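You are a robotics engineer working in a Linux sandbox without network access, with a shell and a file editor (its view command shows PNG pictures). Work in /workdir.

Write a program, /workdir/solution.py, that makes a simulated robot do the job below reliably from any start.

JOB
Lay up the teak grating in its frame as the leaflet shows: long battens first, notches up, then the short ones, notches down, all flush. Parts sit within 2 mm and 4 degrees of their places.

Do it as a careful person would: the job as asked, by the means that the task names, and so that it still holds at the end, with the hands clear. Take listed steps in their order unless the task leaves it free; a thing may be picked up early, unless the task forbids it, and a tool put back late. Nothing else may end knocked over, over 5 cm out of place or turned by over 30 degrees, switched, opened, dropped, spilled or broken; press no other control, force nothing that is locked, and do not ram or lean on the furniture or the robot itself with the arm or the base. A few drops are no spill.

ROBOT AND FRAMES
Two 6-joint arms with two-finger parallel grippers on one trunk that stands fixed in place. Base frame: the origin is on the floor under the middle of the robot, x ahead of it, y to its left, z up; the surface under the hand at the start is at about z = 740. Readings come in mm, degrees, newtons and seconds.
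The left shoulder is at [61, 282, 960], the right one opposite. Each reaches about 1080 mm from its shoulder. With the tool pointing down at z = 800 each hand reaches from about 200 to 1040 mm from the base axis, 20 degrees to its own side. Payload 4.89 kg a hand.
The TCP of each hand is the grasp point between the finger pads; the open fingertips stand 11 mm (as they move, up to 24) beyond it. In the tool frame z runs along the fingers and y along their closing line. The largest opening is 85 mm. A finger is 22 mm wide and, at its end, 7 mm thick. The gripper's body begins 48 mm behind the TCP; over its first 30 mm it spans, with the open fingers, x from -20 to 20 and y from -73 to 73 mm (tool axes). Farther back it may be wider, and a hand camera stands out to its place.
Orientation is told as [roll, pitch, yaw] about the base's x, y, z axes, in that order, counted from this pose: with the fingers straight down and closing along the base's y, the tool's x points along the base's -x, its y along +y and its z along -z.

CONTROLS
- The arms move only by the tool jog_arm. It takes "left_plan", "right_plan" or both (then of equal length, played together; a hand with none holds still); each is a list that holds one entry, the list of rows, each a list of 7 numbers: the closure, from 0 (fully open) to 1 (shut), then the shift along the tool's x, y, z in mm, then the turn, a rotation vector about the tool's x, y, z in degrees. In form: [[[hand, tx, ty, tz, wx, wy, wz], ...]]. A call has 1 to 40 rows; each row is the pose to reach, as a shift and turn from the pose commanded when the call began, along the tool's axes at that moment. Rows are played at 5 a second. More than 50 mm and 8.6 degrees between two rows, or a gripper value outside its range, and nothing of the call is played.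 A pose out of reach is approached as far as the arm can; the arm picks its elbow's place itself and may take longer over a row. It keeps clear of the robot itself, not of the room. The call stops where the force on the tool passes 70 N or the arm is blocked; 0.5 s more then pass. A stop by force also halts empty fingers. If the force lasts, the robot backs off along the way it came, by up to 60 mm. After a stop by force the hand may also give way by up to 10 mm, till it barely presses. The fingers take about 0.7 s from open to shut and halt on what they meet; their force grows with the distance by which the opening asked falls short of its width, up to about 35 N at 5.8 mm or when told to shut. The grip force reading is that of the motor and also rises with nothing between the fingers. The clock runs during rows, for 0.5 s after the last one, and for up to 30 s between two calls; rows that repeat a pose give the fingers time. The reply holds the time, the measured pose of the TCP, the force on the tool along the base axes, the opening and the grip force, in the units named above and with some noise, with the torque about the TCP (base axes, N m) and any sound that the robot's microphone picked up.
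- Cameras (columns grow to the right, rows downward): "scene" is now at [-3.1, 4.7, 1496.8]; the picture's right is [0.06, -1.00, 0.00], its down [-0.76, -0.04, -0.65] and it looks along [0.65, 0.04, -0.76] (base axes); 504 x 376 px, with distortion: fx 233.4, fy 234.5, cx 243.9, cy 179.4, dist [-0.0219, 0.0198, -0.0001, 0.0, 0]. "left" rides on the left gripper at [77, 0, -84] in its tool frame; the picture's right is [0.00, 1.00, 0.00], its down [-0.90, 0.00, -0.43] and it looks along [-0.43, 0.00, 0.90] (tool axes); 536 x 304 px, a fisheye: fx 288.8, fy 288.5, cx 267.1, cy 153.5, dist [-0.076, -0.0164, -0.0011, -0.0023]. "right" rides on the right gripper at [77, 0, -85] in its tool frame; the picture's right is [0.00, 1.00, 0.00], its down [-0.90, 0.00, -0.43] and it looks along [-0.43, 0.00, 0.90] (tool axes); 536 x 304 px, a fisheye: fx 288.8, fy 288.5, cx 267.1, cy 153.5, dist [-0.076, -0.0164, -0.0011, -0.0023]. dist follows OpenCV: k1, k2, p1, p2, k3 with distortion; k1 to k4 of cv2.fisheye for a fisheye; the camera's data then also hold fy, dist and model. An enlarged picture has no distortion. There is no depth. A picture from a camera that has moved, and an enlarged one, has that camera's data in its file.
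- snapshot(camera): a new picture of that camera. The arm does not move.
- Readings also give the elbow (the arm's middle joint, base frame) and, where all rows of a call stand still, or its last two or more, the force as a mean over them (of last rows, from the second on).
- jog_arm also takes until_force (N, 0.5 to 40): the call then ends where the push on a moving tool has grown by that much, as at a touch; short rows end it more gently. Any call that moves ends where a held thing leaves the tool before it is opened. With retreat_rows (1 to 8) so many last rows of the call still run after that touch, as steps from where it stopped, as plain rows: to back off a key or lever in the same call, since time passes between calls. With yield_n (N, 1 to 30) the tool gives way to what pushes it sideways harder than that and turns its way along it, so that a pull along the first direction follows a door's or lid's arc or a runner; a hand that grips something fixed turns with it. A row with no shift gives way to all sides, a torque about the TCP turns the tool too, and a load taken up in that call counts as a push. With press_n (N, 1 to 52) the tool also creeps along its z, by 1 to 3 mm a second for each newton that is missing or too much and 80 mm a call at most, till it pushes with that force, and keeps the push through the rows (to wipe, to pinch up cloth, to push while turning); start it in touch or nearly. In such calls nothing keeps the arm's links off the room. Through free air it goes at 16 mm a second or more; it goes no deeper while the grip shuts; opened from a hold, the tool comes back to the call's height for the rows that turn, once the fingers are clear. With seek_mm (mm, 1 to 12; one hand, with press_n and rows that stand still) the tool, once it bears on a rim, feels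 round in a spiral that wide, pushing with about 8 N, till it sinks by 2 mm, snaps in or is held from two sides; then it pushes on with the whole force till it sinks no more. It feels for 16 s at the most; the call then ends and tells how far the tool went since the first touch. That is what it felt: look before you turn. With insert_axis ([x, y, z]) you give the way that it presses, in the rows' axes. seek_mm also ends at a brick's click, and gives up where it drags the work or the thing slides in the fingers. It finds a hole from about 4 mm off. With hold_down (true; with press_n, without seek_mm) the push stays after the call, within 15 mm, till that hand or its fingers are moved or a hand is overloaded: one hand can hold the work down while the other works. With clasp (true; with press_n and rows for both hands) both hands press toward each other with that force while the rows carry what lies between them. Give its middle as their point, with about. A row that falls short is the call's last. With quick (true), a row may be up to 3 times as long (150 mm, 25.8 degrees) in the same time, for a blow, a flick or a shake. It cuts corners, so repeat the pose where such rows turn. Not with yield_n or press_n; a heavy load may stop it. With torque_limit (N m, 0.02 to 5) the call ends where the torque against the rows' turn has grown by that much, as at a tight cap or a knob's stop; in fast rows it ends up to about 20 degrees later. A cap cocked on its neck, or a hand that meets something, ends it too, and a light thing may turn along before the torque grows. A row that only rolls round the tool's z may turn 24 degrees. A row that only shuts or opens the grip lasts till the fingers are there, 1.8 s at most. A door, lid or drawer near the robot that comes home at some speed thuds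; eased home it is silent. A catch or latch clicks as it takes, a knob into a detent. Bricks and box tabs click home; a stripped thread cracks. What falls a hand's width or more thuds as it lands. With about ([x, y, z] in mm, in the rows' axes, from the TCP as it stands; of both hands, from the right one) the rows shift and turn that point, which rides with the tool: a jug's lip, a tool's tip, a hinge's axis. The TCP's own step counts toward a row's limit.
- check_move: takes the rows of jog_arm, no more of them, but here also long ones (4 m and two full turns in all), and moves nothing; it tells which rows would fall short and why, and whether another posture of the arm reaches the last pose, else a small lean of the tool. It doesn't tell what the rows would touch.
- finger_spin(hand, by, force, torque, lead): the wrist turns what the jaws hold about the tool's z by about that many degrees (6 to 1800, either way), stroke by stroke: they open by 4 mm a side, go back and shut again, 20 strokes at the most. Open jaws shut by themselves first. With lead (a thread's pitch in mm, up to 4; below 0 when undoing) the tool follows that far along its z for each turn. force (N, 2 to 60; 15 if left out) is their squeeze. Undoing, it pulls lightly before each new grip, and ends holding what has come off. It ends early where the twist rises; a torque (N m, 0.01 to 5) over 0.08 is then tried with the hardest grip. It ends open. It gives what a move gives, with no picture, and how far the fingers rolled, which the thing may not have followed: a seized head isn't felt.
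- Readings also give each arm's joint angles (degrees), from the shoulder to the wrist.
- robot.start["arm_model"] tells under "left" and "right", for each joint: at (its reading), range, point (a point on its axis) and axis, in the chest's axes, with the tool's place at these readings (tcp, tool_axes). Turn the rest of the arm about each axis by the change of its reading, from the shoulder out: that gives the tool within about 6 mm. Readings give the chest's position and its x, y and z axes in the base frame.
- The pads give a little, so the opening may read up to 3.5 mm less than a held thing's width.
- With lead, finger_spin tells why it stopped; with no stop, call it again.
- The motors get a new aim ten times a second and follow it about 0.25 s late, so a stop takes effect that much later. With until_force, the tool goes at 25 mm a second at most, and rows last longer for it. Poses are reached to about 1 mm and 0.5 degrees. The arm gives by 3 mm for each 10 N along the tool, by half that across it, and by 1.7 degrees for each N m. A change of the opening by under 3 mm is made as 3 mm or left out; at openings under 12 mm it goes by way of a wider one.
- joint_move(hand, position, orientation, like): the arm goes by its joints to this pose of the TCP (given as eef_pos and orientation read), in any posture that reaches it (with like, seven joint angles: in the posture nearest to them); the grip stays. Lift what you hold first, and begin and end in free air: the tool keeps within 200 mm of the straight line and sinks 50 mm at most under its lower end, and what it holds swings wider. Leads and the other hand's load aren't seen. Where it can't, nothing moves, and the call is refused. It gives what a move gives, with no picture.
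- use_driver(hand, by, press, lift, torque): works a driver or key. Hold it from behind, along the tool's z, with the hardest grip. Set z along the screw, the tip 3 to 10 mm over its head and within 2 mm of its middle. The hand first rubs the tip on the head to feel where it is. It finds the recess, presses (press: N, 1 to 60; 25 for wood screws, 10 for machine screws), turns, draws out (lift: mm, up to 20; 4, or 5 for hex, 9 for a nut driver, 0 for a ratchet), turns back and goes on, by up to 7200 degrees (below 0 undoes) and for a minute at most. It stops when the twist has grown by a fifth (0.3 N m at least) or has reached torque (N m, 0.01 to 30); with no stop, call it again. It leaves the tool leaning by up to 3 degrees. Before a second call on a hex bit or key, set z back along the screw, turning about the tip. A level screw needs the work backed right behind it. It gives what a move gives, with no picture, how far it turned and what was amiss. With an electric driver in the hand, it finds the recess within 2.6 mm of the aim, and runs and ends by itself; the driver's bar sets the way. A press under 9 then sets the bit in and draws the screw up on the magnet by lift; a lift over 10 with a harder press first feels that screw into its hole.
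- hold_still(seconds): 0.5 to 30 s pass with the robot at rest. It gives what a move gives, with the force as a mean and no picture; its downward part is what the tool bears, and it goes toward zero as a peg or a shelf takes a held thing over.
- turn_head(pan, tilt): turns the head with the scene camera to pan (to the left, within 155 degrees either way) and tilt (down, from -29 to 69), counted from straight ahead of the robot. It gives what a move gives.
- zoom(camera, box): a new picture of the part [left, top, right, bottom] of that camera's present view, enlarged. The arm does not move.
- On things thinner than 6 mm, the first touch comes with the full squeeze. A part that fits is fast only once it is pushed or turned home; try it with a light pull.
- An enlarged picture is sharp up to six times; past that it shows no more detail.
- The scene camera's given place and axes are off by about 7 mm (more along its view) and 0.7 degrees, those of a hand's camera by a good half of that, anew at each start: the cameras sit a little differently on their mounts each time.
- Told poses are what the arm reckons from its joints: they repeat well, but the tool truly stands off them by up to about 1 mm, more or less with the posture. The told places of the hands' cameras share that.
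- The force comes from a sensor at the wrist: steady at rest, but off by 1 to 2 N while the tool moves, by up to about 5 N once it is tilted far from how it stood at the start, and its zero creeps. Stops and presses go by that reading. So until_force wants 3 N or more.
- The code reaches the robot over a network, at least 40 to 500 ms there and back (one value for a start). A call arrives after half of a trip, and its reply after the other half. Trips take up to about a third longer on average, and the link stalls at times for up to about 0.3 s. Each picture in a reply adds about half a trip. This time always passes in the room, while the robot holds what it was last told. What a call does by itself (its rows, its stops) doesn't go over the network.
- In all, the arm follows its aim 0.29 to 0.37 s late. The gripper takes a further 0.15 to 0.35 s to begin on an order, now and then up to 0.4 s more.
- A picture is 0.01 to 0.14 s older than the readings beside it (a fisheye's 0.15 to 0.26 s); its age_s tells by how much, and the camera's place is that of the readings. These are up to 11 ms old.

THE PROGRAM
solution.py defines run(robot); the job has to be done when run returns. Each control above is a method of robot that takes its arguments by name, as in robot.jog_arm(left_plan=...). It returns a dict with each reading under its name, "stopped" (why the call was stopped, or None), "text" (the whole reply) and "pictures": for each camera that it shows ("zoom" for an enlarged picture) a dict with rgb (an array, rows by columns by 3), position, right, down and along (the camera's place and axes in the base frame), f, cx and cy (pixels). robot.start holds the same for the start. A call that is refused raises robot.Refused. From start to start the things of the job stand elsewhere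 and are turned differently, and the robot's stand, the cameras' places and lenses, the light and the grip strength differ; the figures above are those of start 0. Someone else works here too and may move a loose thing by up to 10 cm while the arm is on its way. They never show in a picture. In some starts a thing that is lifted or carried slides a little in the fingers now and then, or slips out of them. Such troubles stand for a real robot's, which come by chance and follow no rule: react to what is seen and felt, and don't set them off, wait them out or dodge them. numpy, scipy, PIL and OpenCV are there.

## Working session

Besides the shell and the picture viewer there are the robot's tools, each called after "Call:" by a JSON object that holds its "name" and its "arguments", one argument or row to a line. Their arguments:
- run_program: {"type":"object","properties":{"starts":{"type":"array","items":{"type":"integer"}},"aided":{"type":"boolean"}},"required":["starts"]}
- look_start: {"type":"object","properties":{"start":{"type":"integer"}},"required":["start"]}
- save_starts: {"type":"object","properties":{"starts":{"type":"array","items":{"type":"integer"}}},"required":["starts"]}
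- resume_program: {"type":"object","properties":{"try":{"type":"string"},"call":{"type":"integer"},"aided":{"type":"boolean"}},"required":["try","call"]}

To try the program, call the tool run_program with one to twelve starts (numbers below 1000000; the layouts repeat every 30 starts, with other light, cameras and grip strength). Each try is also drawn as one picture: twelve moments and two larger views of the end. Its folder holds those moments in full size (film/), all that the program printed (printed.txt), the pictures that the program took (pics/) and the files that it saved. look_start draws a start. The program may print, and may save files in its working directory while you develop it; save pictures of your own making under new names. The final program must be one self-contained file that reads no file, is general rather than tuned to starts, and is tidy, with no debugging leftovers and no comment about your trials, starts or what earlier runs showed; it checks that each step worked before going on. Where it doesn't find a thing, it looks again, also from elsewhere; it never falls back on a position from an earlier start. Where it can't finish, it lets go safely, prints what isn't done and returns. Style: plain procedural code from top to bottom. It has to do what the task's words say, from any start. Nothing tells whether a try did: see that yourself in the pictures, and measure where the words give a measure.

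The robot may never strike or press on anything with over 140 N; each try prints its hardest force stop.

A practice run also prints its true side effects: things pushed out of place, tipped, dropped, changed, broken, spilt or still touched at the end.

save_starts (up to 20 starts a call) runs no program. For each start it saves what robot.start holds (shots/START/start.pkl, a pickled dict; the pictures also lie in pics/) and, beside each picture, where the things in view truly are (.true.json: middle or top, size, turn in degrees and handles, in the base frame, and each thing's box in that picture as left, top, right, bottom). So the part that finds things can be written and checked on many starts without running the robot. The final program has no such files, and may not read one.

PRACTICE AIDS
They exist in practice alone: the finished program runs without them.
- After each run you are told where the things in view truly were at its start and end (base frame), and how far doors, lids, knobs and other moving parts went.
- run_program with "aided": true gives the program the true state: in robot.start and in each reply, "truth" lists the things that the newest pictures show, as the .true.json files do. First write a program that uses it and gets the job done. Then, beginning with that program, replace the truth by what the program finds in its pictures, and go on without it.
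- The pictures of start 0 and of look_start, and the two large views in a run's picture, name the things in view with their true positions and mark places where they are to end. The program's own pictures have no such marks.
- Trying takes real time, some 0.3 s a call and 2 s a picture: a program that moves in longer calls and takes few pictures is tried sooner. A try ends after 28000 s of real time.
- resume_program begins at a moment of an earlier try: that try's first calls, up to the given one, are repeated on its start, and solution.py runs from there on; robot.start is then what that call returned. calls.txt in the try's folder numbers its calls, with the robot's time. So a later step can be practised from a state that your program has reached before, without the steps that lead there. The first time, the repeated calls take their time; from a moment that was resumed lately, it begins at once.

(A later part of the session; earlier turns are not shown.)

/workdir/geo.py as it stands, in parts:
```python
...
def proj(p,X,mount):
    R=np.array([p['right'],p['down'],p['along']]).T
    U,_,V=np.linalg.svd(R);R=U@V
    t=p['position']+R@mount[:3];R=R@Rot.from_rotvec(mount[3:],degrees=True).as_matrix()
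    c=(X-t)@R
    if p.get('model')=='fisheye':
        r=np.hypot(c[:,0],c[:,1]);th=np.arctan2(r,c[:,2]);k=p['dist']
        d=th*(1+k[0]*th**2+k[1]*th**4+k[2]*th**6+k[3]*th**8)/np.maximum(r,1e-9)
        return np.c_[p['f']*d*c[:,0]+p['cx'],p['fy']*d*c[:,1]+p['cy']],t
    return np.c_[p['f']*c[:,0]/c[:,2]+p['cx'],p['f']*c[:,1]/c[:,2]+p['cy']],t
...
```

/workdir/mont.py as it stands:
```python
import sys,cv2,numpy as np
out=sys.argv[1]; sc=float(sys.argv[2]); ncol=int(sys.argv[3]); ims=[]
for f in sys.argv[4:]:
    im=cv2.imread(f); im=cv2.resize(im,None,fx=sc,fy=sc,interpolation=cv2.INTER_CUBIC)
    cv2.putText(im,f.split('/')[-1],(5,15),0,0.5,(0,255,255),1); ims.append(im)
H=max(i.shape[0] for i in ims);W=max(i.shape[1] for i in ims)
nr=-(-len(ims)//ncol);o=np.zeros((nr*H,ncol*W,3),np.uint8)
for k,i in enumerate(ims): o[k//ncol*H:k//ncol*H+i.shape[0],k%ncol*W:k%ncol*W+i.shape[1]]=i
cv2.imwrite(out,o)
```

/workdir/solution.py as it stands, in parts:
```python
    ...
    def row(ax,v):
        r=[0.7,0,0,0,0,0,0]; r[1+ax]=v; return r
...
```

View /workdir/view/a.png

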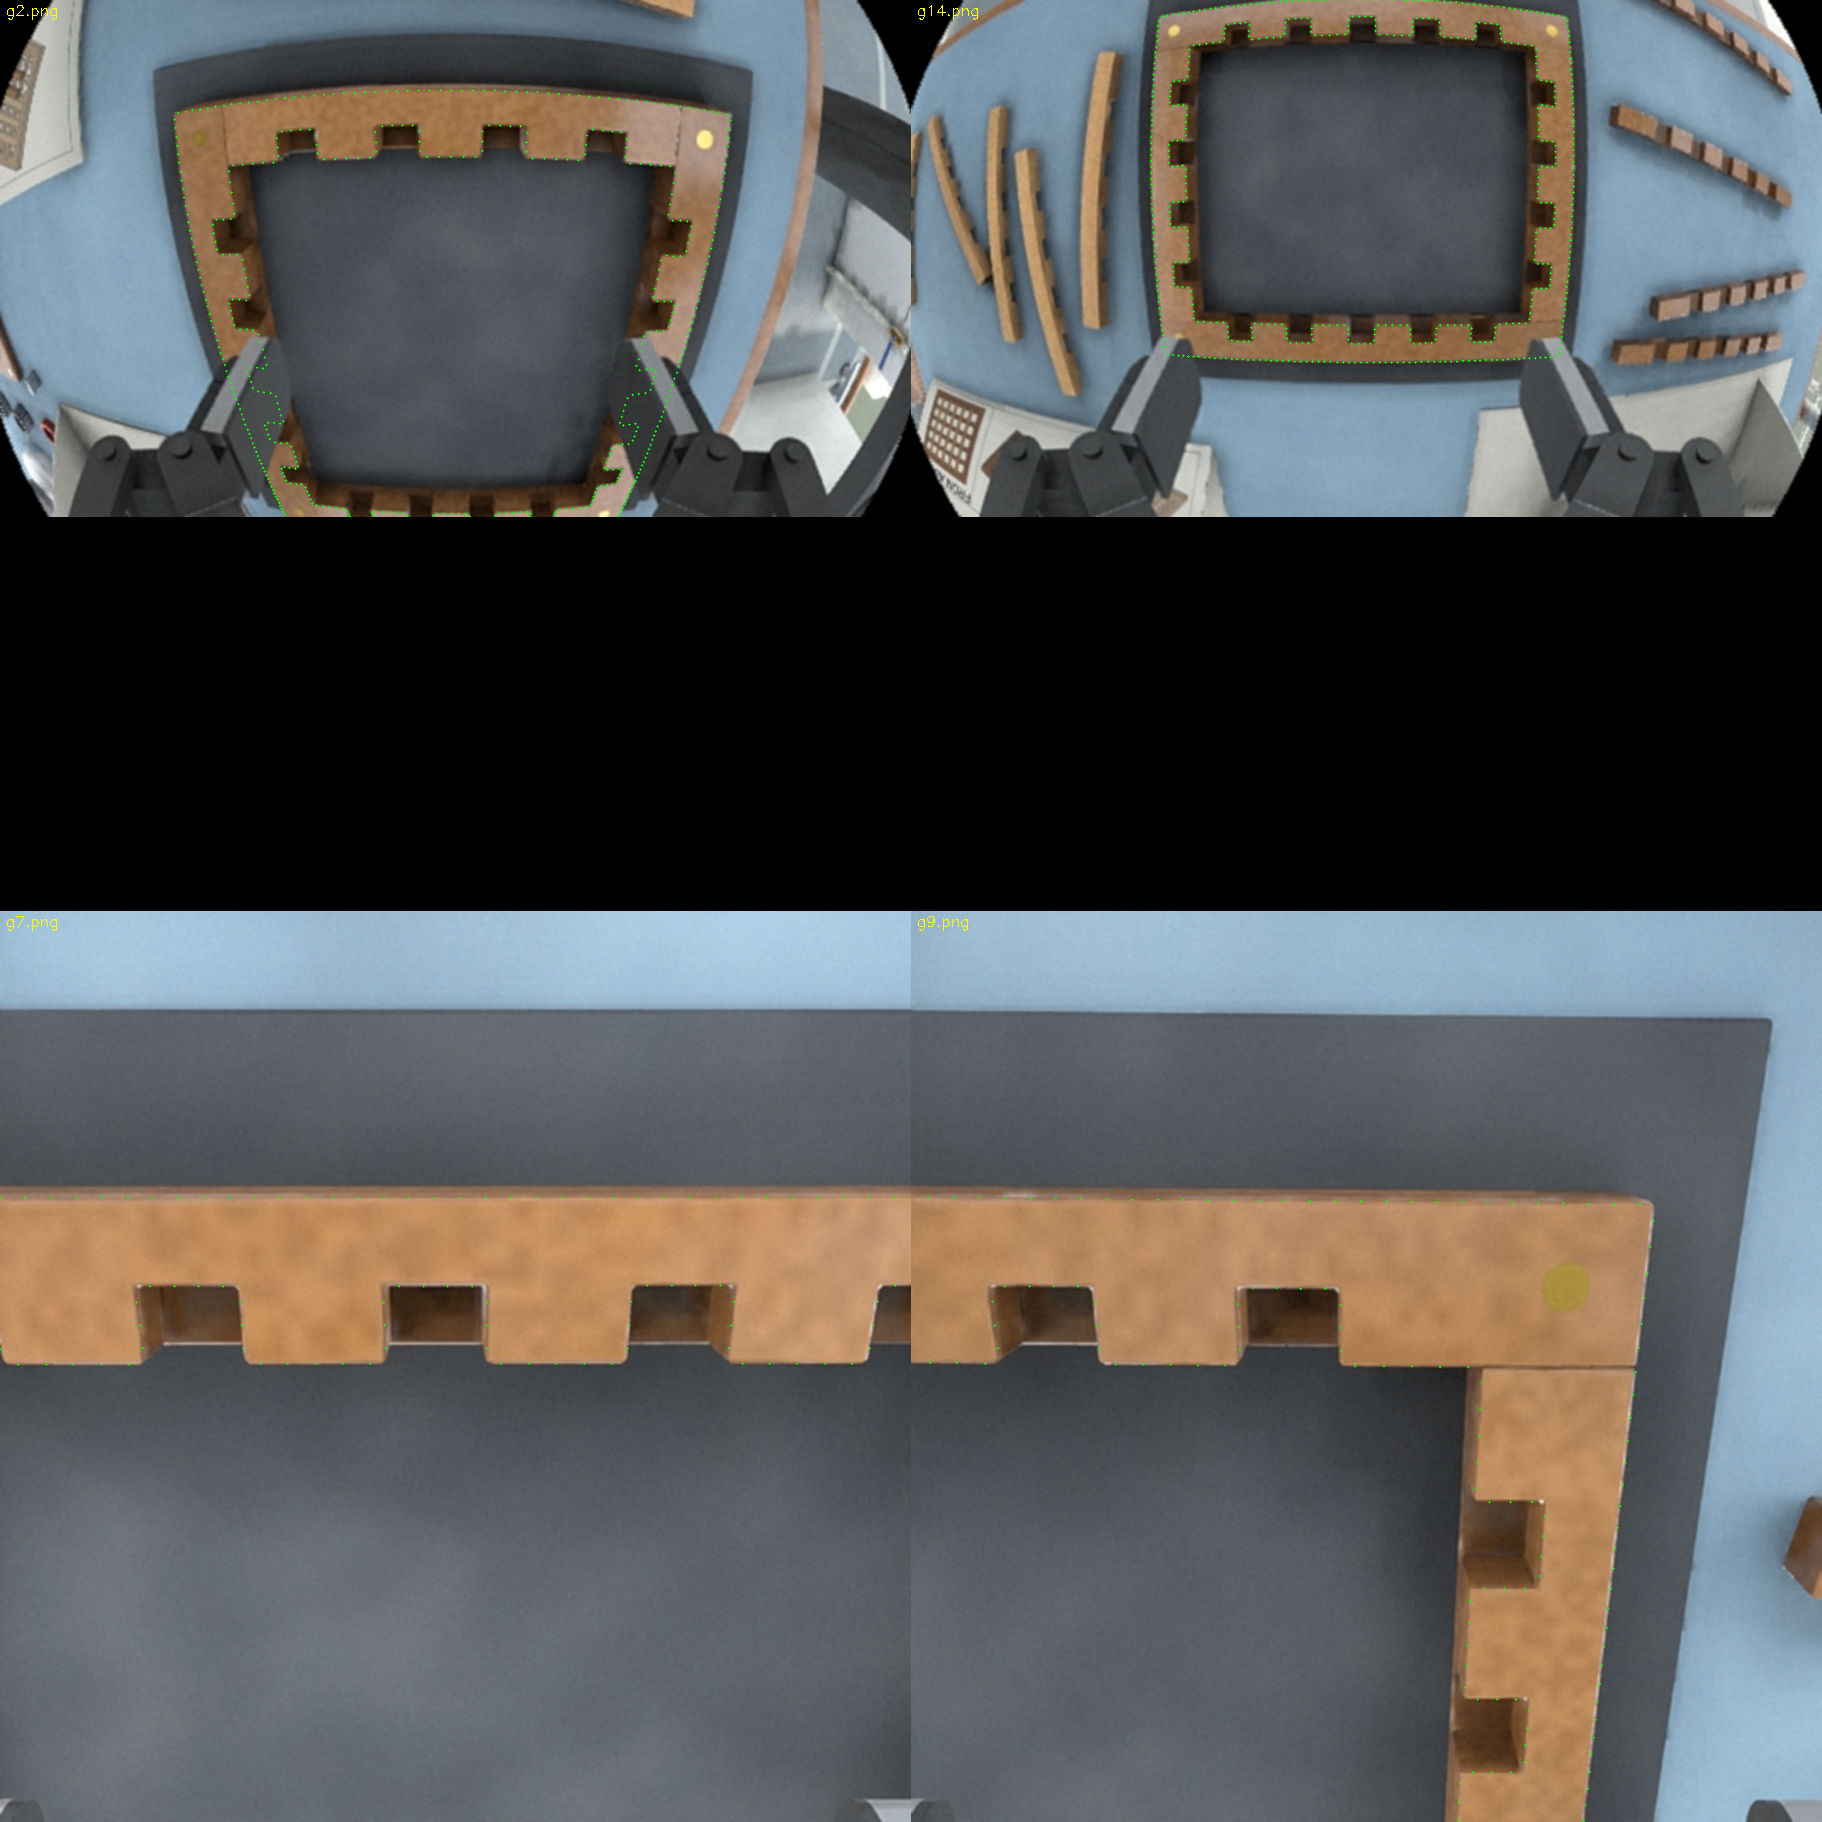

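```bash
cd /workdir; mkdir -p parts; cat > parts/a_geom.py <<'EOF'
import cv2
import numpy as np
from scipy.ndimage import gaussian_filter1d
from scipy.optimize import least_squares
from scipy.spatial.transform import Rotation

# Measures of the parts, in mm.
SIDE = 16.0
LENGTH = {"long": 248.0, "short": 208.0}
LANES = {"long": (-60.0, -20.0, 20.0, 60.0), "short": (-80.0, -40.0, 0.0, 40.0, 80.0)}
NOTCH = 16.5
FRAME_HALF = (138.0, 118.0)
RAIL = 26.0
FRAME_HEIGHT = 22.0
POCKET = 12.5
MAT = 3.0
TABLE = 740.0

# Measures of the gripper, in mm.
OPENING = 85.0
FINGER_TIP = 24.0
HAND_DOWN = np.diag([-1.0, 1.0, -1.0])


# ---------------------------------------------------------------- poses

def pose(shift=(0, 0, 0), turn=(0, 0, 0)):
    """A 4 x 4 pose from a shift (mm) and a rotation vector (degrees)."""
    m = np.eye(4)
    m[:3, :3] = Rotation.from_rotvec(np.radians(turn)).as_matrix()
    m[:3, 3] = shift
    return m


def parts_of(m):
    """Shift and rotation vector of a pose, as six numbers."""
    return np.r_[m[:3, 3], np.degrees(Rotation.from_matrix(m[:3, :3]).as_rotvec())]


def inverse(m):
    return np.linalg.inv(m)


def carry(m, points):
    return points @ m[:3, :3].T + m[:3, 3]


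def heading(m):
    return np.degrees(np.arctan2(m[1, 0], m[0, 0]))


def wrap(angle, period=360.0):
    return (angle + period / 2) % period - period / 2


def hand_pose(position, yaw=0.0, pitch=0.0, roll=0.0):
    m = pose(position)
    m[:3, :3] = Rotation.from_euler("xyz", [roll, pitch, yaw], degrees=True).as_matrix() @ HAND_DOWN
    return m


# ---------------------------------------------------------------- shapes

def lands(half, notches):
    """The stretches of a bar that are left between its notches."""
    cuts = [-half] + [c + s * NOTCH / 2 for c in notches for s in (-1, 1)] + [half]
    return list(zip(cuts[::2], cuts[1::2]))


def batten_boxes(kind):
    """A batten about its middle, x along it, lying the way up that it is laid."""
    half, h = LENGTH[kind] / 2, SIDE / 2
    back, teeth = ((-h, 0), (0, h)) if kind == "long" else ((0, h), (-h, 0))
    notches = LANES["short" if kind == "long" else "long"]
    boxes = [[(-half, -h, back[0]), (half, h, back[1])]]
    boxes += [[(a, -h, teeth[0]), (b, h, teeth[1])] for a, b in lands(half, notches)]
    return np.array(boxes, float)


def frame_boxes():
    """The frame about the middle of its top face, x along the long battens."""
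    boxes = []
    for axis, kind in enumerate(("long", "short")):
        outer, reach = FRAME_HALF[axis], FRAME_HALF[1 - axis]
        inner = outer - RAIL
        pieces = [((inner + POCKET, outer), (-reach, reach), (-FRAME_HEIGHT, 0)),
                  ((inner, inner + POCKET), (-reach, reach), (-FRAME_HEIGHT, -SIDE))]
        pieces += [((inner, inner + POCKET), span, (-SIDE, 0)) for span in lands(reach, LANES[kind])]
        for across, along, up in pieces:
            for side in (across, (-across[1], -across[0])):
                boxes.append(np.array([side, along, up] if axis == 0 else [along, side, up]).T)
    return np.array(boxes, float)


def gripper_boxes(width):
    """Generous boxes round the fingers and their links, in the tool's axes."""
    tip = FINGER_TIP - 13.0 * (width / OPENING) ** 3
    boxes = []
    for x, y, z in (((-13, 13), (width / 2, width / 2 + 11), (-60, tip + 2)),
                    ((-17, 17), (width / 2, width / 2 + 24), (-60, tip - 18)),
                    ((-23, 23), (width / 2 - 3, 78), (-90, tip - 33))):
        boxes += [np.array([x, y, z]).T, np.array([x, (-y[1], -y[0]), z]).T]
    return np.array(boxes, float)


def inside(boxes, points):
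    return ((points[:, None] >= boxes[:, 0]) & (points[:, None] <= boxes[:, 1])).all(2).any(1)


def make_shape(boxes, step):
    """Boxes, and points along the outer edges of their union with the two faces that meet there."""
    rows, axes = [], np.eye(3)
    for box in boxes:
        for k in range(3):
            i, j = (k + 1) % 3, (k + 2) % 3
            size = box[1, k] - box[0, k]
            for along in np.linspace(box[0, k] + 2, box[1, k] - 2, max(2, int(round(size / step)))):
                for a in (0, 1):
                    for b in (0, 1):
                        point = axes[k] * along + axes[i] * box[a, i] + axes[j] * box[b, j]
                        rows.append([point, axes[k], axes[i] * (2 * a - 1), axes[j] * (2 * b - 1)])
    point, tangent, one, two = np.array(rows).transpose(1, 0, 2)
    keep = np.ones(len(point), bool)
    for a, b in ((1, 1), (1, -1), (-1, 1)):
        keep &= ~inside(boxes, point + 0.1 * (a * one + b * two))
    return {"boxes": boxes, "point": point[keep], "tangent": tangent[keep], "one": one[keep], "two": two[keep]}


SHAPES = {"frame": make_shape(frame_boxes(), 4.0),
          "long": make_shape(batten_boxes("long"), 3.0),
          "short": make_shape(batten_boxes("short"), 3.0)}


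def hidden(eye, points, solids, reach=1.0):
    """Which rays from the eye through the points meet a solid, within `reach` times their length."""
    hit = np.zeros(len(points), bool)
    for boxes, at in solids:
        back = inverse(at)
        start = carry(back, eye)
        ray = carry(back, points) - start
        ray[np.abs(ray) < 1e-9] = 1e-9
        for low, high in boxes:
            a, b = (low - start) / ray, (high - start) / ray
            enter, leave = np.minimum(a, b).max(1), np.maximum(a, b).min(1)
            hit |= (enter <= leave) & (enter < reach) & (leave > 0)
    return hit

EOF
cat > parts/b_vision.py <<'EOF'

# ---------------------------------------------------------------- pictures

def make_view(picture, mount=np.eye(4), solids=()):
    """A picture with its camera's pose, the colour of wood in it, and what of the robot blocks it."""
    told = pose(picture["position"])
    u, _, v = np.linalg.svd(np.array([picture["right"], picture["down"], picture["along"]]).T)
    told[:3, :3] = u @ v
    rgb = picture["rgb"].astype(np.float32)
    soft = cv2.GaussianBlur(rgb, (0, 0), 0.7)
    warmth = (soft[..., 0] - soft[..., 2]) / (soft.sum(2) + 30)
    return {"picture": picture, "told": told, "at": told @ mount, "rgb": rgb, "solids": list(solids),
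            "wood": np.clip((warmth - 0.02) / 0.08, 0, 1), "warmth": warmth}


def project(view, points, at=None):
    """Pixels of points in the base frame, and which of them lie in the picture."""
    picture = view["picture"]
    c = carry(inverse(view["at"] if at is None else at), points)
    depth = np.maximum(c[:, 2], 1e-3)
    xy = c[:, :2] / depth[:, None]
    r = np.maximum(np.hypot(*xy.T), 1e-9)
    k = picture.get("dist")
    if picture.get("model") == "fisheye":
        t = np.arctan(r)
        xy = xy * (t * (1 + k[0] * t ** 2 + k[1] * t ** 4 + k[2] * t ** 6 + k[3] * t ** 8) / r)[:, None]
    elif k is not None:
        xy = xy * (1 + k[0] * r ** 2 + k[1] * r ** 4)[:, None]
    pixels = xy * (picture["f"], picture.get("fy", picture["f"])) + (picture["cx"] - 0.5, picture["cy"] - 0.5)
    height, width = view["wood"].shape
    seen = (c[:, 2] > 10) & (r < 1.8) & ((pixels > 2) & (pixels < (width - 3, height - 3))).all(1)
    return pixels, seen


def sample(image, pixels):
    grid = pixels.reshape(len(pixels), -1, 2).astype(np.float32)
    values = cv2.remap(image, grid[..., 0], grid[..., 1], cv2.INTER_LINEAR, borderMode=cv2.BORDER_REPLICATE)
    return values.reshape(pixels.shape[:-1] + image.shape[2:])


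def visible_edges(view, kind, at, others):
    """The edge points of a part that a view shows; those against a background without wood are its outline."""
    shape, eye = SHAPES[kind], view["at"][:3, 3]
    points = carry(at, shape["point"])
    one, two = shape["one"] @ at[:3, :3].T, shape["two"] @ at[:3, :3].T
    sight = eye - points
    sight /= np.linalg.norm(sight, axis=1)[:, None]
    facing = np.c_[(one * sight).sum(1), (two * sight).sum(1)]
    pixels, seen = project(view, points)
    crease = facing.min(1) > 0
    index = np.flatnonzero(seen & (facing.max(1) > 0) & ~(crease & (facing.min(1) < 0.15)))
    wood = [(shape["boxes"], at)] + list(others)
    lifted = (points + 0.05 * (one + two))[index]
    index = index[~hidden(eye, lifted, wood + view["solids"])]
    points, pixels, sight = points[index], pixels[index], sight[index]
    tangent = shape["tangent"][index] @ at[:3, :3].T
    out = np.cross(tangent, sight)
    out *= (np.sign((out * (one + two)[index]).sum(1)) / np.maximum(np.linalg.norm(out, axis=1), 1e-6))[:, None]
    along = project(view, points + tangent)[0] - pixels
    normal = along[:, ::-1] * (-1, 1) / np.maximum(np.hypot(*along.T), 1e-6)[:, None]
    scale = ((project(view, points + out)[0] - pixels) * normal).sum(1)
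    outline = ~crease[index] & ~hidden(eye, points + 1.5 * out, wood + view["solids"], 5.0)
    return {"local": shape["point"][index], "pixel": pixels, "along": along, "outline": outline,
            "normal": normal * np.sign(scale)[:, None], "scale": np.maximum(np.abs(scale), 1e-3)}


def match_edges(view, kind, at, others, reach):
    """For each visible edge point, the likeliest edge in the picture within `reach` mm of it (nan: none)."""
    edges = visible_edges(view, kind, at, others)
    if reach > 2:
        edges = {key: value[edges["outline"]] for key, value in edges.items()}
    count = len(edges["pixel"])
    if count == 0:
        return dict(edges, found=edges["pixel"], offset=np.zeros(0))
    span = np.maximum(reach * edges["scale"], 1.5)[:, None]
    steps = np.arange(-np.ceil(span.max()) - 3, np.ceil(span.max()) + 3.1, 0.5)
    grid = (edges["pixel"][:, None, None] + steps[:, None, None] * edges["normal"][:, None, None]
            + np.linspace(-1, 1, 3)[:, None] * edges["along"][:, None, None])
    slope = 2 * gaussian_filter1d(sample(view["rgb"], grid).mean(2), 1.4, axis=1, order=1)
    strength = np.where(edges["outline"][:, None], slope[..., 2] - slope[..., 0], np.linalg.norm(slope, axis=2))
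    peak = (strength >= np.roll(strength, 1, 1)) & (strength > np.roll(strength, -1, 1))
    peak &= (np.abs(steps) <= span) & (strength > 4)
    cooling = -gaussian_filter1d(sample(view["warmth"], grid).mean(2), 2.0, axis=1, order=1)
    peak &= ~edges["outline"][:, None] | (cooling > 0.004)
    merit = np.where(peak, np.sqrt(np.abs(strength)) * np.exp(-(steps / span) ** 2), 0)
    rows, best = np.arange(count), merit.argmax(1).clip(1, len(steps) - 2)
    a, b, c = (strength[rows, best + d] for d in (-1, 0, 1))
    shift = steps[best] + 0.25 * (a - c) / np.minimum(a - 2 * b + c, -1e-6)
    shift[merit.max(1) == 0] = np.nan
    return dict(edges, found=edges["pixel"] + shift[:, None] * edges["normal"], offset=shift / edges["scale"])


def edge_errors(view, match, at, camera=None):
    """How far, in pixels, the matched edges lie from those of the part at this pose."""
    pixels = project(view, carry(at, match["local"]), camera)[0]
    return np.nan_to_num(((pixels - match["found"]) * match["normal"]).sum(1))


def agreement(match):
    """The share of a part's visible edge points that the picture bears out."""
    near = np.abs(match["offset"]) < np.maximum(0.5, 0.8 / match["scale"])
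    return near.sum() / max(len(near), 20)


def fit_pose(view, kind, guess, slack, others=(), reaches=(8, 5, 3, 1.6, 1.0)):
    """Fit a part to a view. `slack` tells how far it may lie from the guess in each of its six freedoms."""
    slack, x = np.array(slack, float), np.zeros(6)
    for reach in reaches:
        match = match_edges(view, kind, guess @ pose(x[:3], x[3:]), others, reach)
        if np.isfinite(match["offset"]).sum() < 8:
            break
        spread = np.maximum(0.25 * reach * match["scale"], 0.4)
        for _ in range(5):
            tries = [x] + list(x + 0.01 * np.eye(6))
            errors = np.array([edge_errors(view, match, guess @ pose(t[:3], t[3:])) for t in tries]) / spread
            slope = (errors[1:] - errors[0]).T / 0.01
            weight = 0.3 / (1 + errors[0] ** 2) ** 2 if reach < 2 else 0.3 / (1 + errors[0] ** 2)
            x = x - np.linalg.solve(slope.T @ (weight[:, None] * slope) + np.diag(slack ** -2.0),
                                    slope.T @ (weight * errors[0]) + x / slack ** 2)
    at = guess @ pose(x[:3], x[3:])
    return at, agreement(match_edges(view, kind, at, others, 1.0))

EOF
cat > dbg.py <<'EOF'
import json,cv2,numpy as np,glob,pickle
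exec(''.join(open(f).read() for f in sorted(glob.glob('parts/[a-z]_*.py'))))
def load(png):
    p=json.load(open(png[:-4]+'.json')); p['rgb']=cv2.imread(png)[...,::-1].copy(); return p
def draw(view,items,sc=2,im=None):
    if im is None: im=cv2.resize(view['picture']['rgb'][...,::-1],None,fx=sc,fy=sc,interpolation=cv2.INTER_CUBIC)
    for kind,at,others in items:
        m=match_edges(view,kind,at,others,1.0)
        for q,o,ol,s in zip(m['pixel'],m['offset'],m['outline'],m['scale']):
            col=(0,0,255) if not abs(o)<max(0.5,0.8/s) else ((0,255,0) if ol else (255,255,0))
            cv2.circle(im,(int((q[0]+.5)*sc*4-2),int((q[1]+.5)*sc*4-2)),4,col,-1,shift=2)
    return im
def drawboxes(view,im,solids,sc=2):
    for boxes,at in solids:
        s=make_shape(boxes,2.0); px,seen=project(view,carry(at,s['point']))
        for q in px[seen]: cv2.circle(im,(int((q[0]+.5)*sc),int((q[1]+.5)*sc)),1,(255,0,255),-1)
    return im
np.set_printoptions(precision=2,suppress=True,linewidth=160)
EOF
cat > t1.py <<'EOF'
from dbg import *
import time
print({k:len(v['point']) for k,v in SHAPES.items()})
P='runs/003_start0/pics/'
F=pose([655,100,765],[0,0,-90])
for i,(f,tool,w,kind,g) in enumerate([('005_left',hand_pose([655,100.5,900]),85,'frame',F),('014_left',hand_pose([621.9,402.2,850.9]),85,'long',pose([624,402,748],[0,0,-100])),('015_zoom',hand_pose([621.9,402.2,850.9]),85,'long',pose([624,402,748],[0,0,-100])),('018_right',hand_pose([678,-216,850]),85,'short',pose([678,-216,748])),('020_right',hand_pose([678.6,-216.3,850.2],90.4),26,'short',pose([678,-216,748])),('003_zoom',None,0,'frame',F)]):
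    v=make_view(load(P+f+'.png'),solids=[(gripper_boxes(w),tool)] if tool is not None else [])
    t=time.time();at,q=fit_pose(v,kind,g,[10,10,3,1,1,5]);print(f,parts_of(at),q,time.time()-t)
    im=draw(v,[(kind,at,[])]); drawboxes(v,im,v['solids']); cv2.imwrite(f'view/t{i}.png',im[:750])
EOF
python3 t1.py; python3 mont.py view/a.png 0.85 2 view/t[0-5].png
```

```text
{'frame': 1420, 'long': 486, 'short': 410}
005_left [654.86  97.02 764.4   -0.31  -0.38 -90.39] 0.9153225806451613 0.081268310546875
014_left [ 624.69  400.55  746.51    0.28   -0.52 -100.62] 0.8455056179775281 0.036974191665649414
015_zoom [ 624.89  400.12  746.95    0.42   -0.48 -100.58] 0.8269230769230769 0.03654885292053223
018_right [ 676.84 -218.38  751.94   -0.03   -0.29    1.03] 1.0 0.027159929275512695
020_right [ 680.88 -214.74  747.46    0.43    0.24    1.11] 0.9686274509803922 0.032236576080322266
003_zoom [658.1   96.55 755.66  -0.32  -0.37 -89.35] 0.9385416666666667 0.09059476852416992
```

View /workdir/view/a.png

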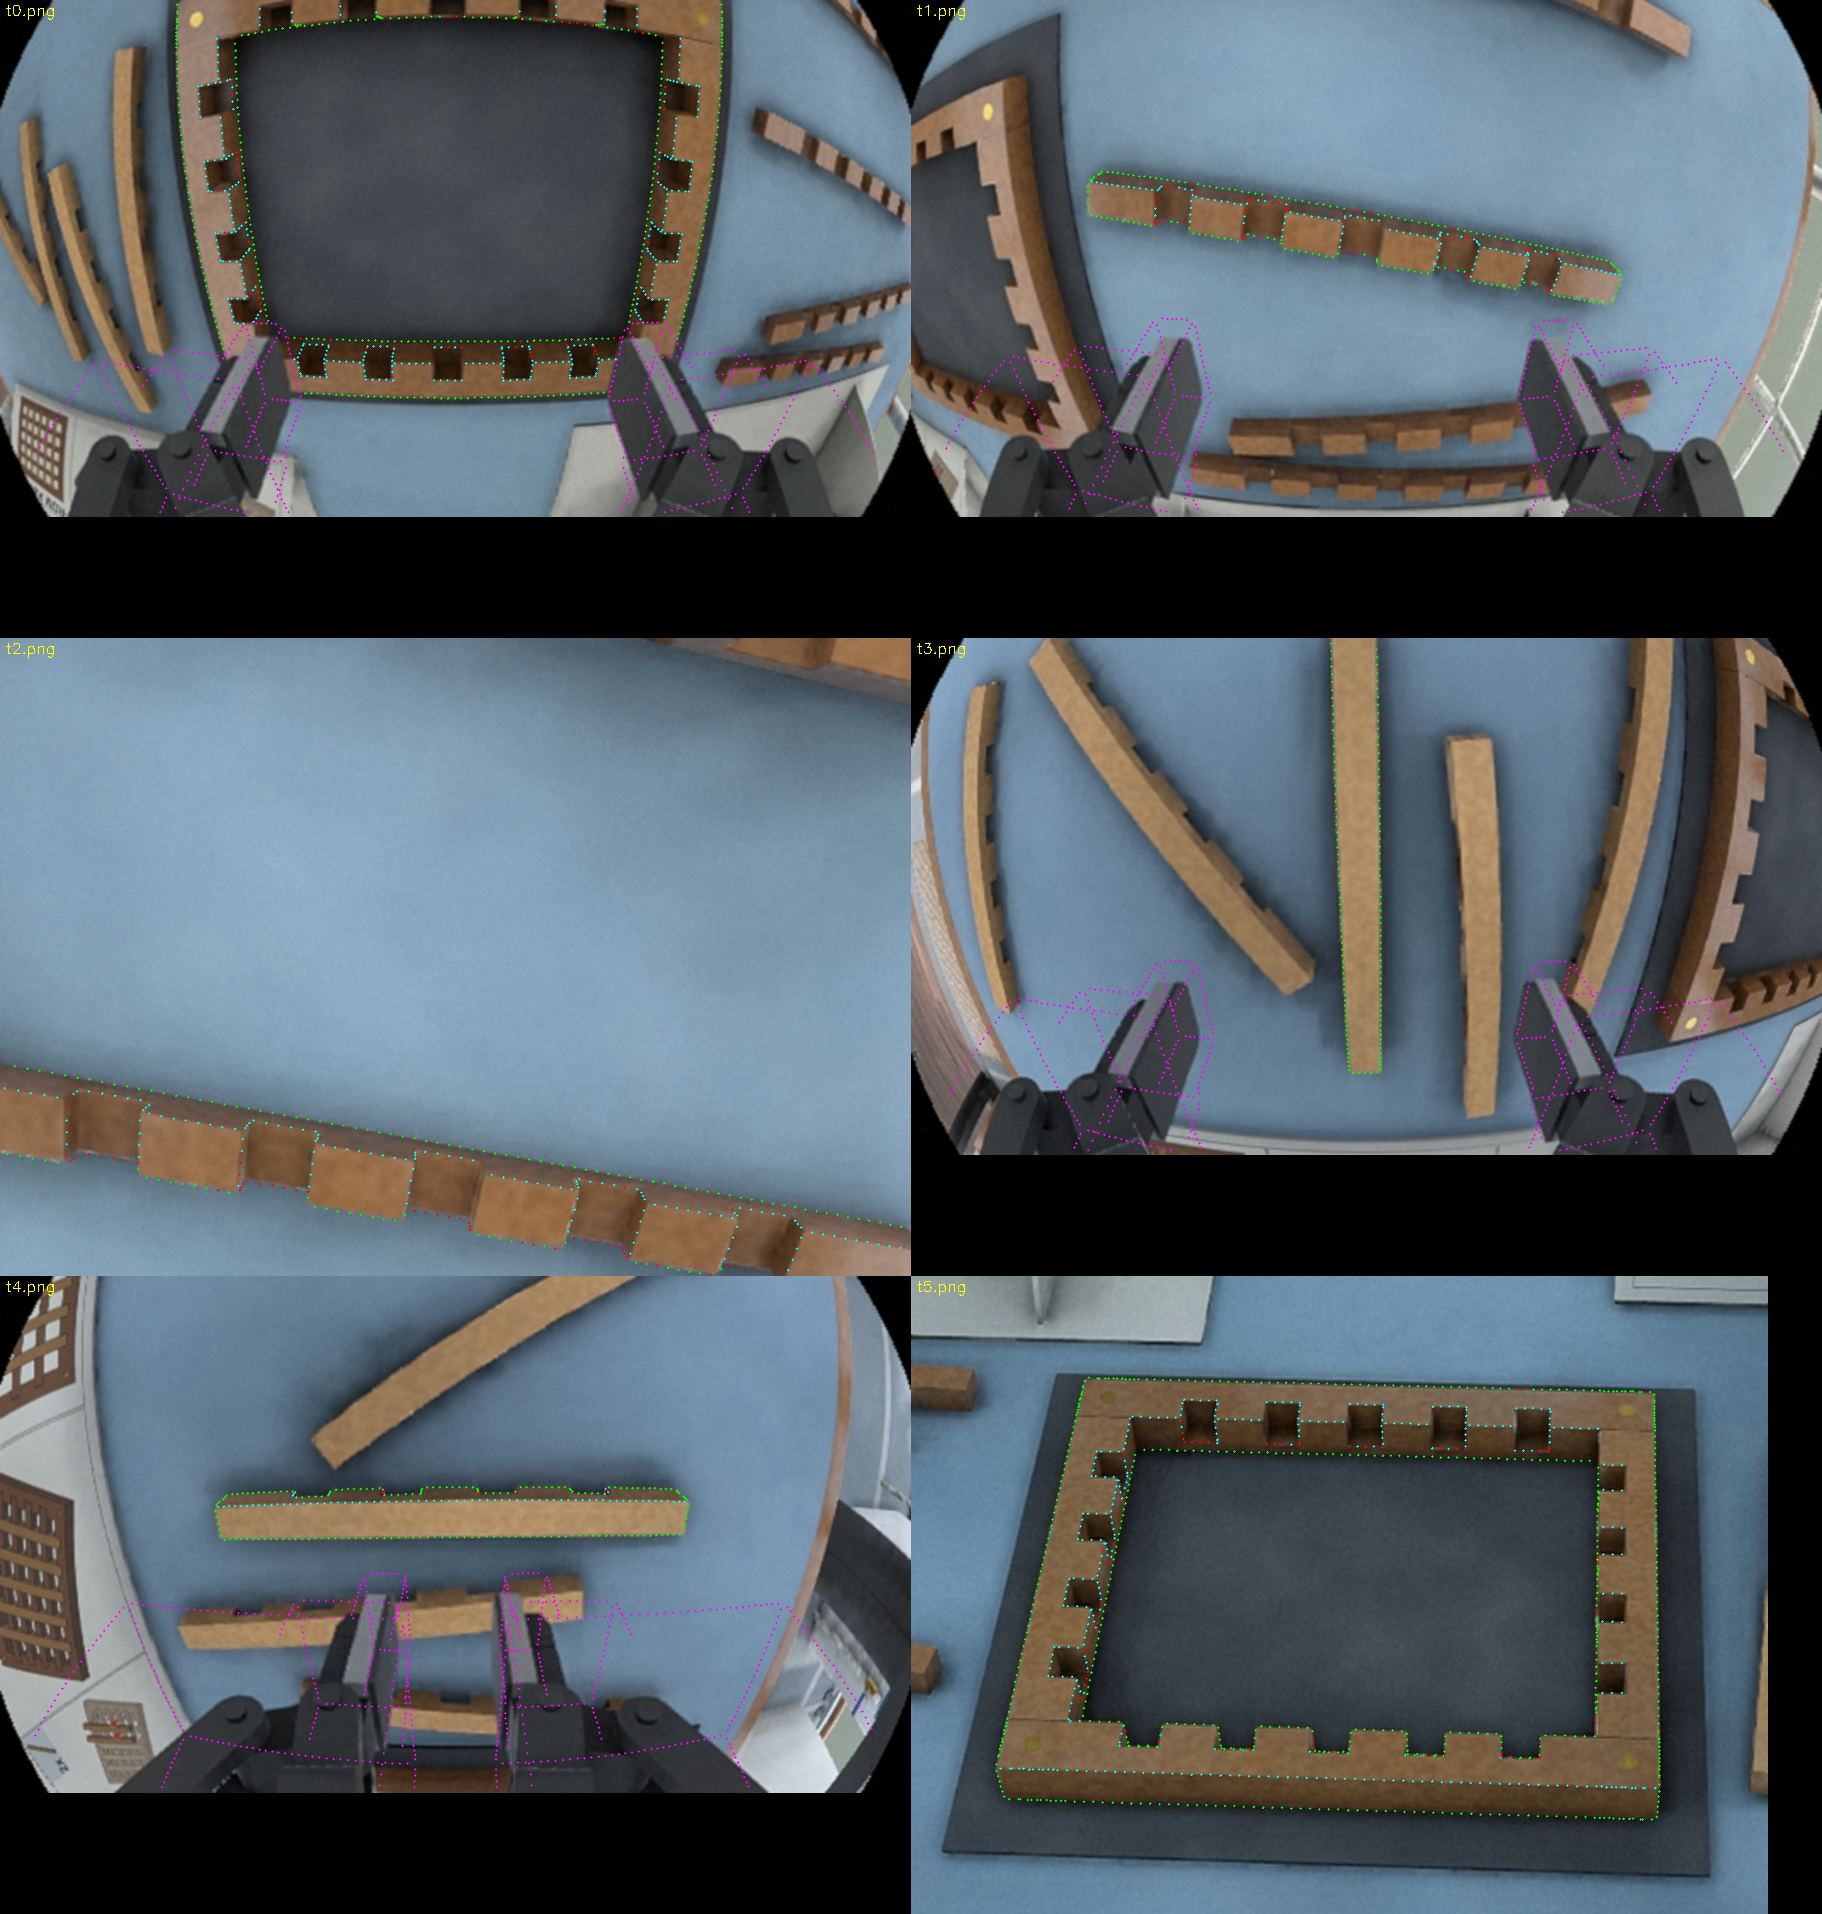

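```bash
cd /workdir; cat > parts/d_motion.py <<'EOF'

# ---------------------------------------------------------------- moving and looking

def told_pose(reply, hand):
    roll, pitch, yaw = reply[hand + "_orientation"]
    return hand_pose(reply[hand + "_eef_pos"], yaw, pitch, roll)


def angles_of(m):
    return Rotation.from_matrix(m[:3, :3] @ HAND_DOWN).as_euler("xyz", degrees=True)


def play(job, hand, poses, **options):
    """Play one call of poses, and keep track of the pose that the hand is then told to hold."""
    arm = job[hand]
    closure = float(np.clip(1 - arm["opening"] / OPENING, 0, 1))
    rows = [[closure] + parts_of(inverse(arm["aim"]) @ m).tolist() for m in poses]
    reply = job["reply"] = job["robot"].jog_arm(**{hand + "_plan": [rows]}, **options)
    arm["at"] = told_pose(reply, hand)
    miss = parts_of(inverse(poses[-1]) @ arm["at"])
    if reply["stopped"] or np.abs(miss[:3]).max() > 3 or np.abs(miss[3:]).max() > 2:
        arm["aim"] = arm["at"]
    else:
        arm["aim"] = poses[-1] @ pose(0.2 * miss[:3], 0.2 * miss[3:])
    return reply


def move(job, hand, *goals, step=40.0, **options):
    """Go through the goals on straight lines, `step` mm a row. Tells whether nothing stopped the hand."""
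    poses, last = [], job[hand]["aim"]
    for goal in goals:
        a, b = (np.r_[m[:3, 3], angles_of(m)] for m in (last, goal))
        count = int(np.ceil(max(np.linalg.norm((b - a)[:3]) / step, np.linalg.norm((b - a)[3:]) / 8, 0.1)))
        for x in np.linspace(a, b, count + 1)[1:]:
            poses.append(hand_pose(x[:3], x[5], x[4], x[3]))
        last = goal
    poses.append(last)
    for first in range(0, len(poses), 20):
        if play(job, hand, poses[first:first + 20], **options)["stopped"]:
            return False
    return True


def raised(m, height):
    return pose((0, 0, height)) @ m


def grip(job, hand, opening):
    job[hand]["opening"] = opening
    return play(job, hand, [job[hand]["aim"]] * 4)[hand + "_width"]


def look(job, hand):
    """A picture from a hand at rest."""
    arm = job[hand]
    picture = job["robot"].snapshot(camera=hand)["pictures"][hand]
    fingers = (gripper_boxes(job["reply"][hand + "_width"]), arm["at"])
    return make_view(picture, arm["mount"], [fingers])


def calibrate(job, hand, frame):
    """Feel the height of the mat, then find from three sides where the camera sits on the hand."""
    arm, middle = job[hand], frame[:3, 3]
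    arm["opening"] = 24.0
    move(job, hand, hand_pose(middle + (0, 0, 120)))
    views = [look(job, hand)]
    move(job, hand, hand_pose(middle + (0, 0, 20)))
    move(job, hand, hand_pose(middle + (0, 0, -15)), step=3, until_force=4)
    top = arm["at"][2, 3] - FINGER_TIP + FRAME_HEIGHT
    move(job, hand, hand_pose(middle + (0, 0, 60)))
    for yaw in (-70, 70):
        move(job, hand, hand_pose(middle + pose(turn=(0, 0, yaw))[:3, 0] * 10 + (0, 0, 150), yaw))
        views.append(look(job, hand))
    fits = [fit_pose(view, "frame", frame, (20, 20, 8, 1, 1, 4), reaches=(14, 10, 6, 3, 1.6, 1)) for view in views]
    matches = [match_edges(view, "frame", at, (), 1.0) for view, (at, _) in zip(views, fits)]

    def frame_at(x):
        return pose((x[6], x[7], top), (0, 0, x[8]))

    def errors(x):
        return np.concatenate([edge_errors(view, match, frame_at(x), view["told"] @ pose(x[:3], x[3:6]))
                               for view, match in zip(views, matches)])

    x = least_squares(errors, np.r_[np.zeros(6), fits[0][0][:2, 3], heading(fits[0][0])], loss="soft_l1").x
    arm["mount"], arm["frame"] = pose(x[:3], x[3:6]), frame_at(x)
    print(hand, "mount", np.round(x, 2), round(top, 2), [round(q, 2) for _, q in fits], np.median(np.abs(errors(x))))

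EOF
cat > exp1.py <<'EOF'
np.set_printoptions(precision=2,suppress=True,linewidth=200)
def show(job,hand,tag):
    r=job['reply']; print(f"  {tag}: t={r['time']}",r[hand+'_eef_pos'],r[hand+'_orientation'],'F',r[hand+'_wrist_force'],'T',r[hand+'_wrist_torque'],'w',r[hand+'_width'],r[hand+'_grasp_force'],(r['stopped'] or '')[:60])
def place_of(kind,i):
    return pose((0,LANES[kind][i],-8)) if kind=='long' else pose((LANES[kind][i],0,-8),(0,0,90))
def facing(m,yaw):
    return m if abs(wrap(heading(m)-yaw))<=90 else m@pose(turn=(0,0,180))
def run(robot):
    job={'robot':robot,'reply':robot.start}
    for h in ('left','right'):
        job[h]={'aim':told_pose(robot.start,h),'at':told_pose(robot.start,h),'opening':85.0,'mount':np.eye(4)}
    T=robot.start['truth']
    f=[t for t in T if 'frame' in t['name']][0]
    frame=pose((*f['centre'][:2],765),(0,0,f['yaw']))
    park={'left':hand_pose([500,450,1000]),'right':hand_pose([500,-400,1000])}
    move(job,'right',park['right'])
    placed=[]
    for hand,kind,off,depth in (('left','long',60,13),('right','short',40,10)):
        calibrate(job,hand,frame); arm=job[hand]
        table=arm['frame'][2,3]-25
        for i,t in enumerate([t for t in T if t['name'].startswith(kind)]):
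            want=-90 if kind=='long' else 0
            b=facing(pose((*t['centre'][:2],table+8),(0,0,t['yaw'])),want)
            hold=inverse(hand_pose((-off,0,8-depth+24)))
            arm['opening']=24.0
            up=arm['aim'].copy(); up[2,3]=max(up[2,3],840)
            move(job,hand,up,raised(b@inverse(hold),70),raised(b@inverse(hold),45))
            v=look(job,hand); b,q=fit_pose(v,kind,b,(5,5,.2,.1,.1,2)); print(kind,i,'seen',parts_of(b),round(q,2),t['centre'],t['yaw'])
            move(job,hand,raised(b@inverse(hold),25),b@inverse(hold),step=15); show(job,hand,'down')
            grip(job,hand,0); show(job,hand,'grip')
            move(job,hand,raised(arm['aim'],45),step=15)
            goal=facing(arm['frame']@place_of(kind,i),want)
            move(job,hand,raised(goal@inverse(hold),36)); move(job,hand,raised(goal@inverse(hold),24)); show(job,hand,'over')
            v=look(job,hand)
            laid=[(SHAPES[k]['boxes'],arm['frame']@m) for k,m in placed]
            b,q=fit_pose(v,kind,arm['at']@hold,(3,1,2,.5,2,.5),laid+[(SHAPES['frame']['boxes'],arm['frame'])],reaches=(2,1.6,1))
            fr,q2=fit_pose(v,'frame',arm['frame'],(3,3,1,.3,.3,1),laid+[(SHAPES[kind]['boxes'],b)],reaches=(3,1.6,1))
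            print('  in hand',parts_of(inverse(arm['at']@hold)@b),round(q,2),'frame',parts_of(inverse(arm['frame'])@fr),round(q2,2))
            hold=inverse(arm['at'])@b; goal=facing(fr@place_of(kind,i),want); seat=goal@inverse(hold)
            move(job,hand,raised(seat,18)); show(job,hand,'hover'); print('  err',parts_of(inverse(goal)@arm['at']@hold))
            play(job,hand,[arm['aim']]*6,press_n=5); show(job,hand,'press'); print('  err',parts_of(inverse(goal)@arm['at']@hold))
            for k in range(6):
                hgt=arm['at'][2,3]-seat[2,3]
                if hgt<1.5: break
                base=seat.copy(); base[2,3]=arm['at'][2,3]; arm['aim'][2,3]=base[2,3]
                r=[0.8,1.2,1.6][k%3]
                rows=[base@pose((r*np.sin(a),r*np.cos(a),0)) for a in np.linspace(0,2*np.pi,11)]+[base]
                play(job,hand,rows,press_n=5 if k<3 else 10); show(job,hand,f'wig{k}'); print('  err',parts_of(inverse(goal)@arm['at']@hold))
            play(job,hand,[arm['aim']]*6,press_n=12); show(job,hand,'push'); print('  err',parts_of(inverse(goal)@arm['at']@hold))
            v=look(job,hand)
            arm['aim']=arm['at']; play(job,hand,[raised(arm['aim'],0.0)])
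            grip(job,hand,24); show(job,hand,'open')
            move(job,hand,raised(arm['aim'],60),step=15)
            placed.append((kind,place_of(kind,i)))
            v=look(job,hand)
            laid=[(SHAPES[k]['boxes'],fr@m) for k,m in placed]
            fr2,q2=fit_pose(v,'frame',fr,(3,3,1,.3,.3,1),laid,reaches=(3,1.6,1))
            b,q=fit_pose(v,kind,fr2@place_of(kind,i),(2,1,3,.5,2,.5),laid[:-1]+[(SHAPES['frame']['boxes'],fr2)],reaches=(3,1.6,1))
            print('  after: frame',parts_of(inverse(fr)@fr2),round(q2,2),'batten',parts_of(inverse(fr2@place_of(kind,i))@b),round(q,2))
        move(job,hand,raised(arm['aim'],60),park[hand])
    robot.zoom(camera='scene',box=[185,145,275,210])
EOF
cat parts/[a-d]_*.py exp1.py > solution.py
```

```text
(no output)
```

Call:
{"name": "run_program", "arguments": {
  "starts": [0],
  "aided": true
}}

```text
start 0: the program ran to its end; ended at 375 s after 207 calls; force stops 0; side effects: none; picture: runs/006_start0/film.png
truly, at the start (base frame, mm): grating frame middle [655.0, 100.0, 754.0], turned -90.0 degrees; long batten middle [499.0, 426.0, 748.0], turned -101.0 degrees; long batten middle [624.0, 402.0, 748.0], turned -100.0 degrees; long batten middle [736.0, 454.0, 748.0], turned -85.0 degrees; long batten middle [787.0, 421.0, 748.0], turned 87.0 degrees; short batten middle [657.0, -97.0, 748.0], turned -6.0 degrees; short batten middle [721.0, -161.0, 748.0], turned 7.0 degrees; short batten middle [678.0, -216.0, 748.0], turned 0.0 degrees; short batten middle [642.0, -303.0, 748.0], turned -146.0 degrees; short batten middle [661.0, -434.0, 748.0], turned 168.0 degrees; leaflet middle [957.0, -231.0, 873.0], turned -90.0 degrees; leaflet middle [921.0, 400.0, 873.0], turned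 90.0 degrees
truly, at the end (base frame, mm): grating frame middle [654.0, 101.0, 754.0], turned -90.0 degrees; long batten middle [594.0, 101.0, 757.0], turned -90.0 degrees; long batten middle [635.0, 100.0, 757.0], turned -90.0 degrees; long batten middle [674.0, 100.0, 757.0], turned -90.0 degrees; long batten middle [714.0, 100.0, 757.0], turned 90.0 degrees; short batten middle [655.0, 180.0, 757.0], turned 0.0 degrees; short batten middle [655.0, 140.0, 757.0], turned 0.0 degrees; short batten middle [654.0, 100.0, 757.0], turned 0.0 degrees; short batten middle [654.0, 60.0, 757.0], turned 180.0 degrees; short batten middle [656.0, 20.0, 768.0], turned 179.0 degrees
5  0.81  2.11 -0.08 -0.19  0.08]
  push: t=323.0 [615.3, 60.1, 779.5] [0.0, -0.5, -0.8] F [1.1, 4.1, 9.3] T [0.09, -0.19, 0.4] w 16.0 34.4 
  err [-0.21  0.7   2.28 -0.08 -0.29  0.08]
  open: t=326.3 [615.3, 60.0, 779.5] [0.1, -0.6, -0.6] F [-0.4, -0.5, 0.4] T [0.05, -0.05, 0.01] w 24.1 0.0 
  after: frame [ 1.12 -1.77  0.59 -0.01  0.16 -0.29] 0.81 batten [ 0.  0.  0. -0.  0.  0.] 0.54
short 4 seen [ 660.79 -435.93  748.07   -0.      0.01  -13.5 ] 0.99 [661.0, -434.0, 748.0] 168.0
  down: t=334.0 [619.6, -427.0, 771.2] [-0.2, 0.1, -13.7] F [-0.3, -0.4, 0.5] T [0.05, -0.01, 0.01] w 24.1 0.1 
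  grip: t=336.1 [619.6, -427.1, 771.2] [-0.2, 0.1, -13.7] F [-0.4, -0.4, 1.8] T [0.08, 0.03, 0.02] w 16.0 34.7 
  over: t=342.0 [614.3, 21.3, 803.0] [0.1, 0.3, -1.3] F [-0.6, -0.1, 0.0] T [0.02, -0.04, 0.02] w 16.0 34.5 
  in hand [-1.14  0.28 -0.06 -0.   -0.19 -0.46] 0.55 frame [ 1.13  0.86 -0.19 -0.08 -0.15 -0.48] 0.79
  hover: t=343.3 [615.4, 19.5, 797.5] [-0.4, 0.2, -1.3] F [-0.6, -0.2, 0.2] T [0.04, -0.05, 0.02] w 16.0 34.4 
  err [ 0.01 -0.47 18.28 -0.25 -0.08  0.1 ]
  press: t=345.2 [616.2, 19.7, 795.2] [-0.5, -0.3, -1.3] F [-1.8, -0.5, 4.3] T [-0.06, -0.29, 0.03] w 16.0 34.8 
  err [ 1.   -0.27 16.32 -0.35 -0.58  0.09]
  wig0: t=348.3 [615.9, 19.6, 794.9] [-0.4, -0.3, -1.2] F [0.4, -0.3, 3.4] T [0.0, -0.32, 0.1] w 16.0 35.2 
  err [ 0.7  -0.28 16.02 -0.25 -0.58  0.2 ]
  wig1: t=351.4 [616.2, 19.7, 793.9] [-0.2, 0.1, -1.2] F [1.0, -1.0, 4.3] T [-0.03, -0.22, 0.12] w 16.0 35.2 
  err [ 0.85 -0.09 14.75 -0.05 -0.17  0.2 ]
  wig2: t=354.6 [615.8, 20.2, 789.9] [-0.1, 0.0, -1.0] F [1.5, -0.7, 1.9] T [0.11, -0.35, 0.24] w 16.0 34.6 
  err [ 0.47  0.58 10.82  0.05 -0.27  0.4 ]
  wig3: t=357.7 [615.2, 20.5, 789.5] [0.0, 0.1, -1.3] F [1.8, -1.7, 8.4] T [0.09, -0.3, 0.4] w 16.4 34.8 
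  err [-0.17  0.7  10.35  0.15 -0.17  0.1 ]
  wig4: t=360.8 [614.9, 20.4, 789.4] [0.1, 0.3, -1.3] F [2.1, 1.0, 8.8] T [0.12, -0.13, 0.4] w 16.4 34.6 
  err [-0.54  0.63 10.11  0.25  0.03  0.1 ]
  wig5: t=364.1 [614.7, 20.4, 789.4] [0.1, 0.3, -1.4] F [-1.0, 0.1, 9.8] T [0.13, -0.07, 0.41] w 16.4 34.6 
  err [-0.74  0.56 10.11  0.25  0.03 -0.  ]
  push: t=366.0 [614.7, 20.4, 789.3] [0.1, 0.3, -1.3] F [-0.9, 0.0, 11.9] T [0.14, 0.04, 0.41] w 16.4 34.5 
  err [-0.74  0.62 10.01  0.25  0.03  0.1 ]
  open: t=369.7 [614.6, 20.1, 789.5] [0.1, 0.3, -1.2] F [-0.5, -0.4, 0.4] T [0.05, -0.05, 0.01] w 24.1 0.0 
  after: frame [ 0.13 -0.18 -0.34 -0.04 -0.09  0.02] 0.77 batten [ 0. -0.  0.  0. -0.  0.] 0.31
```

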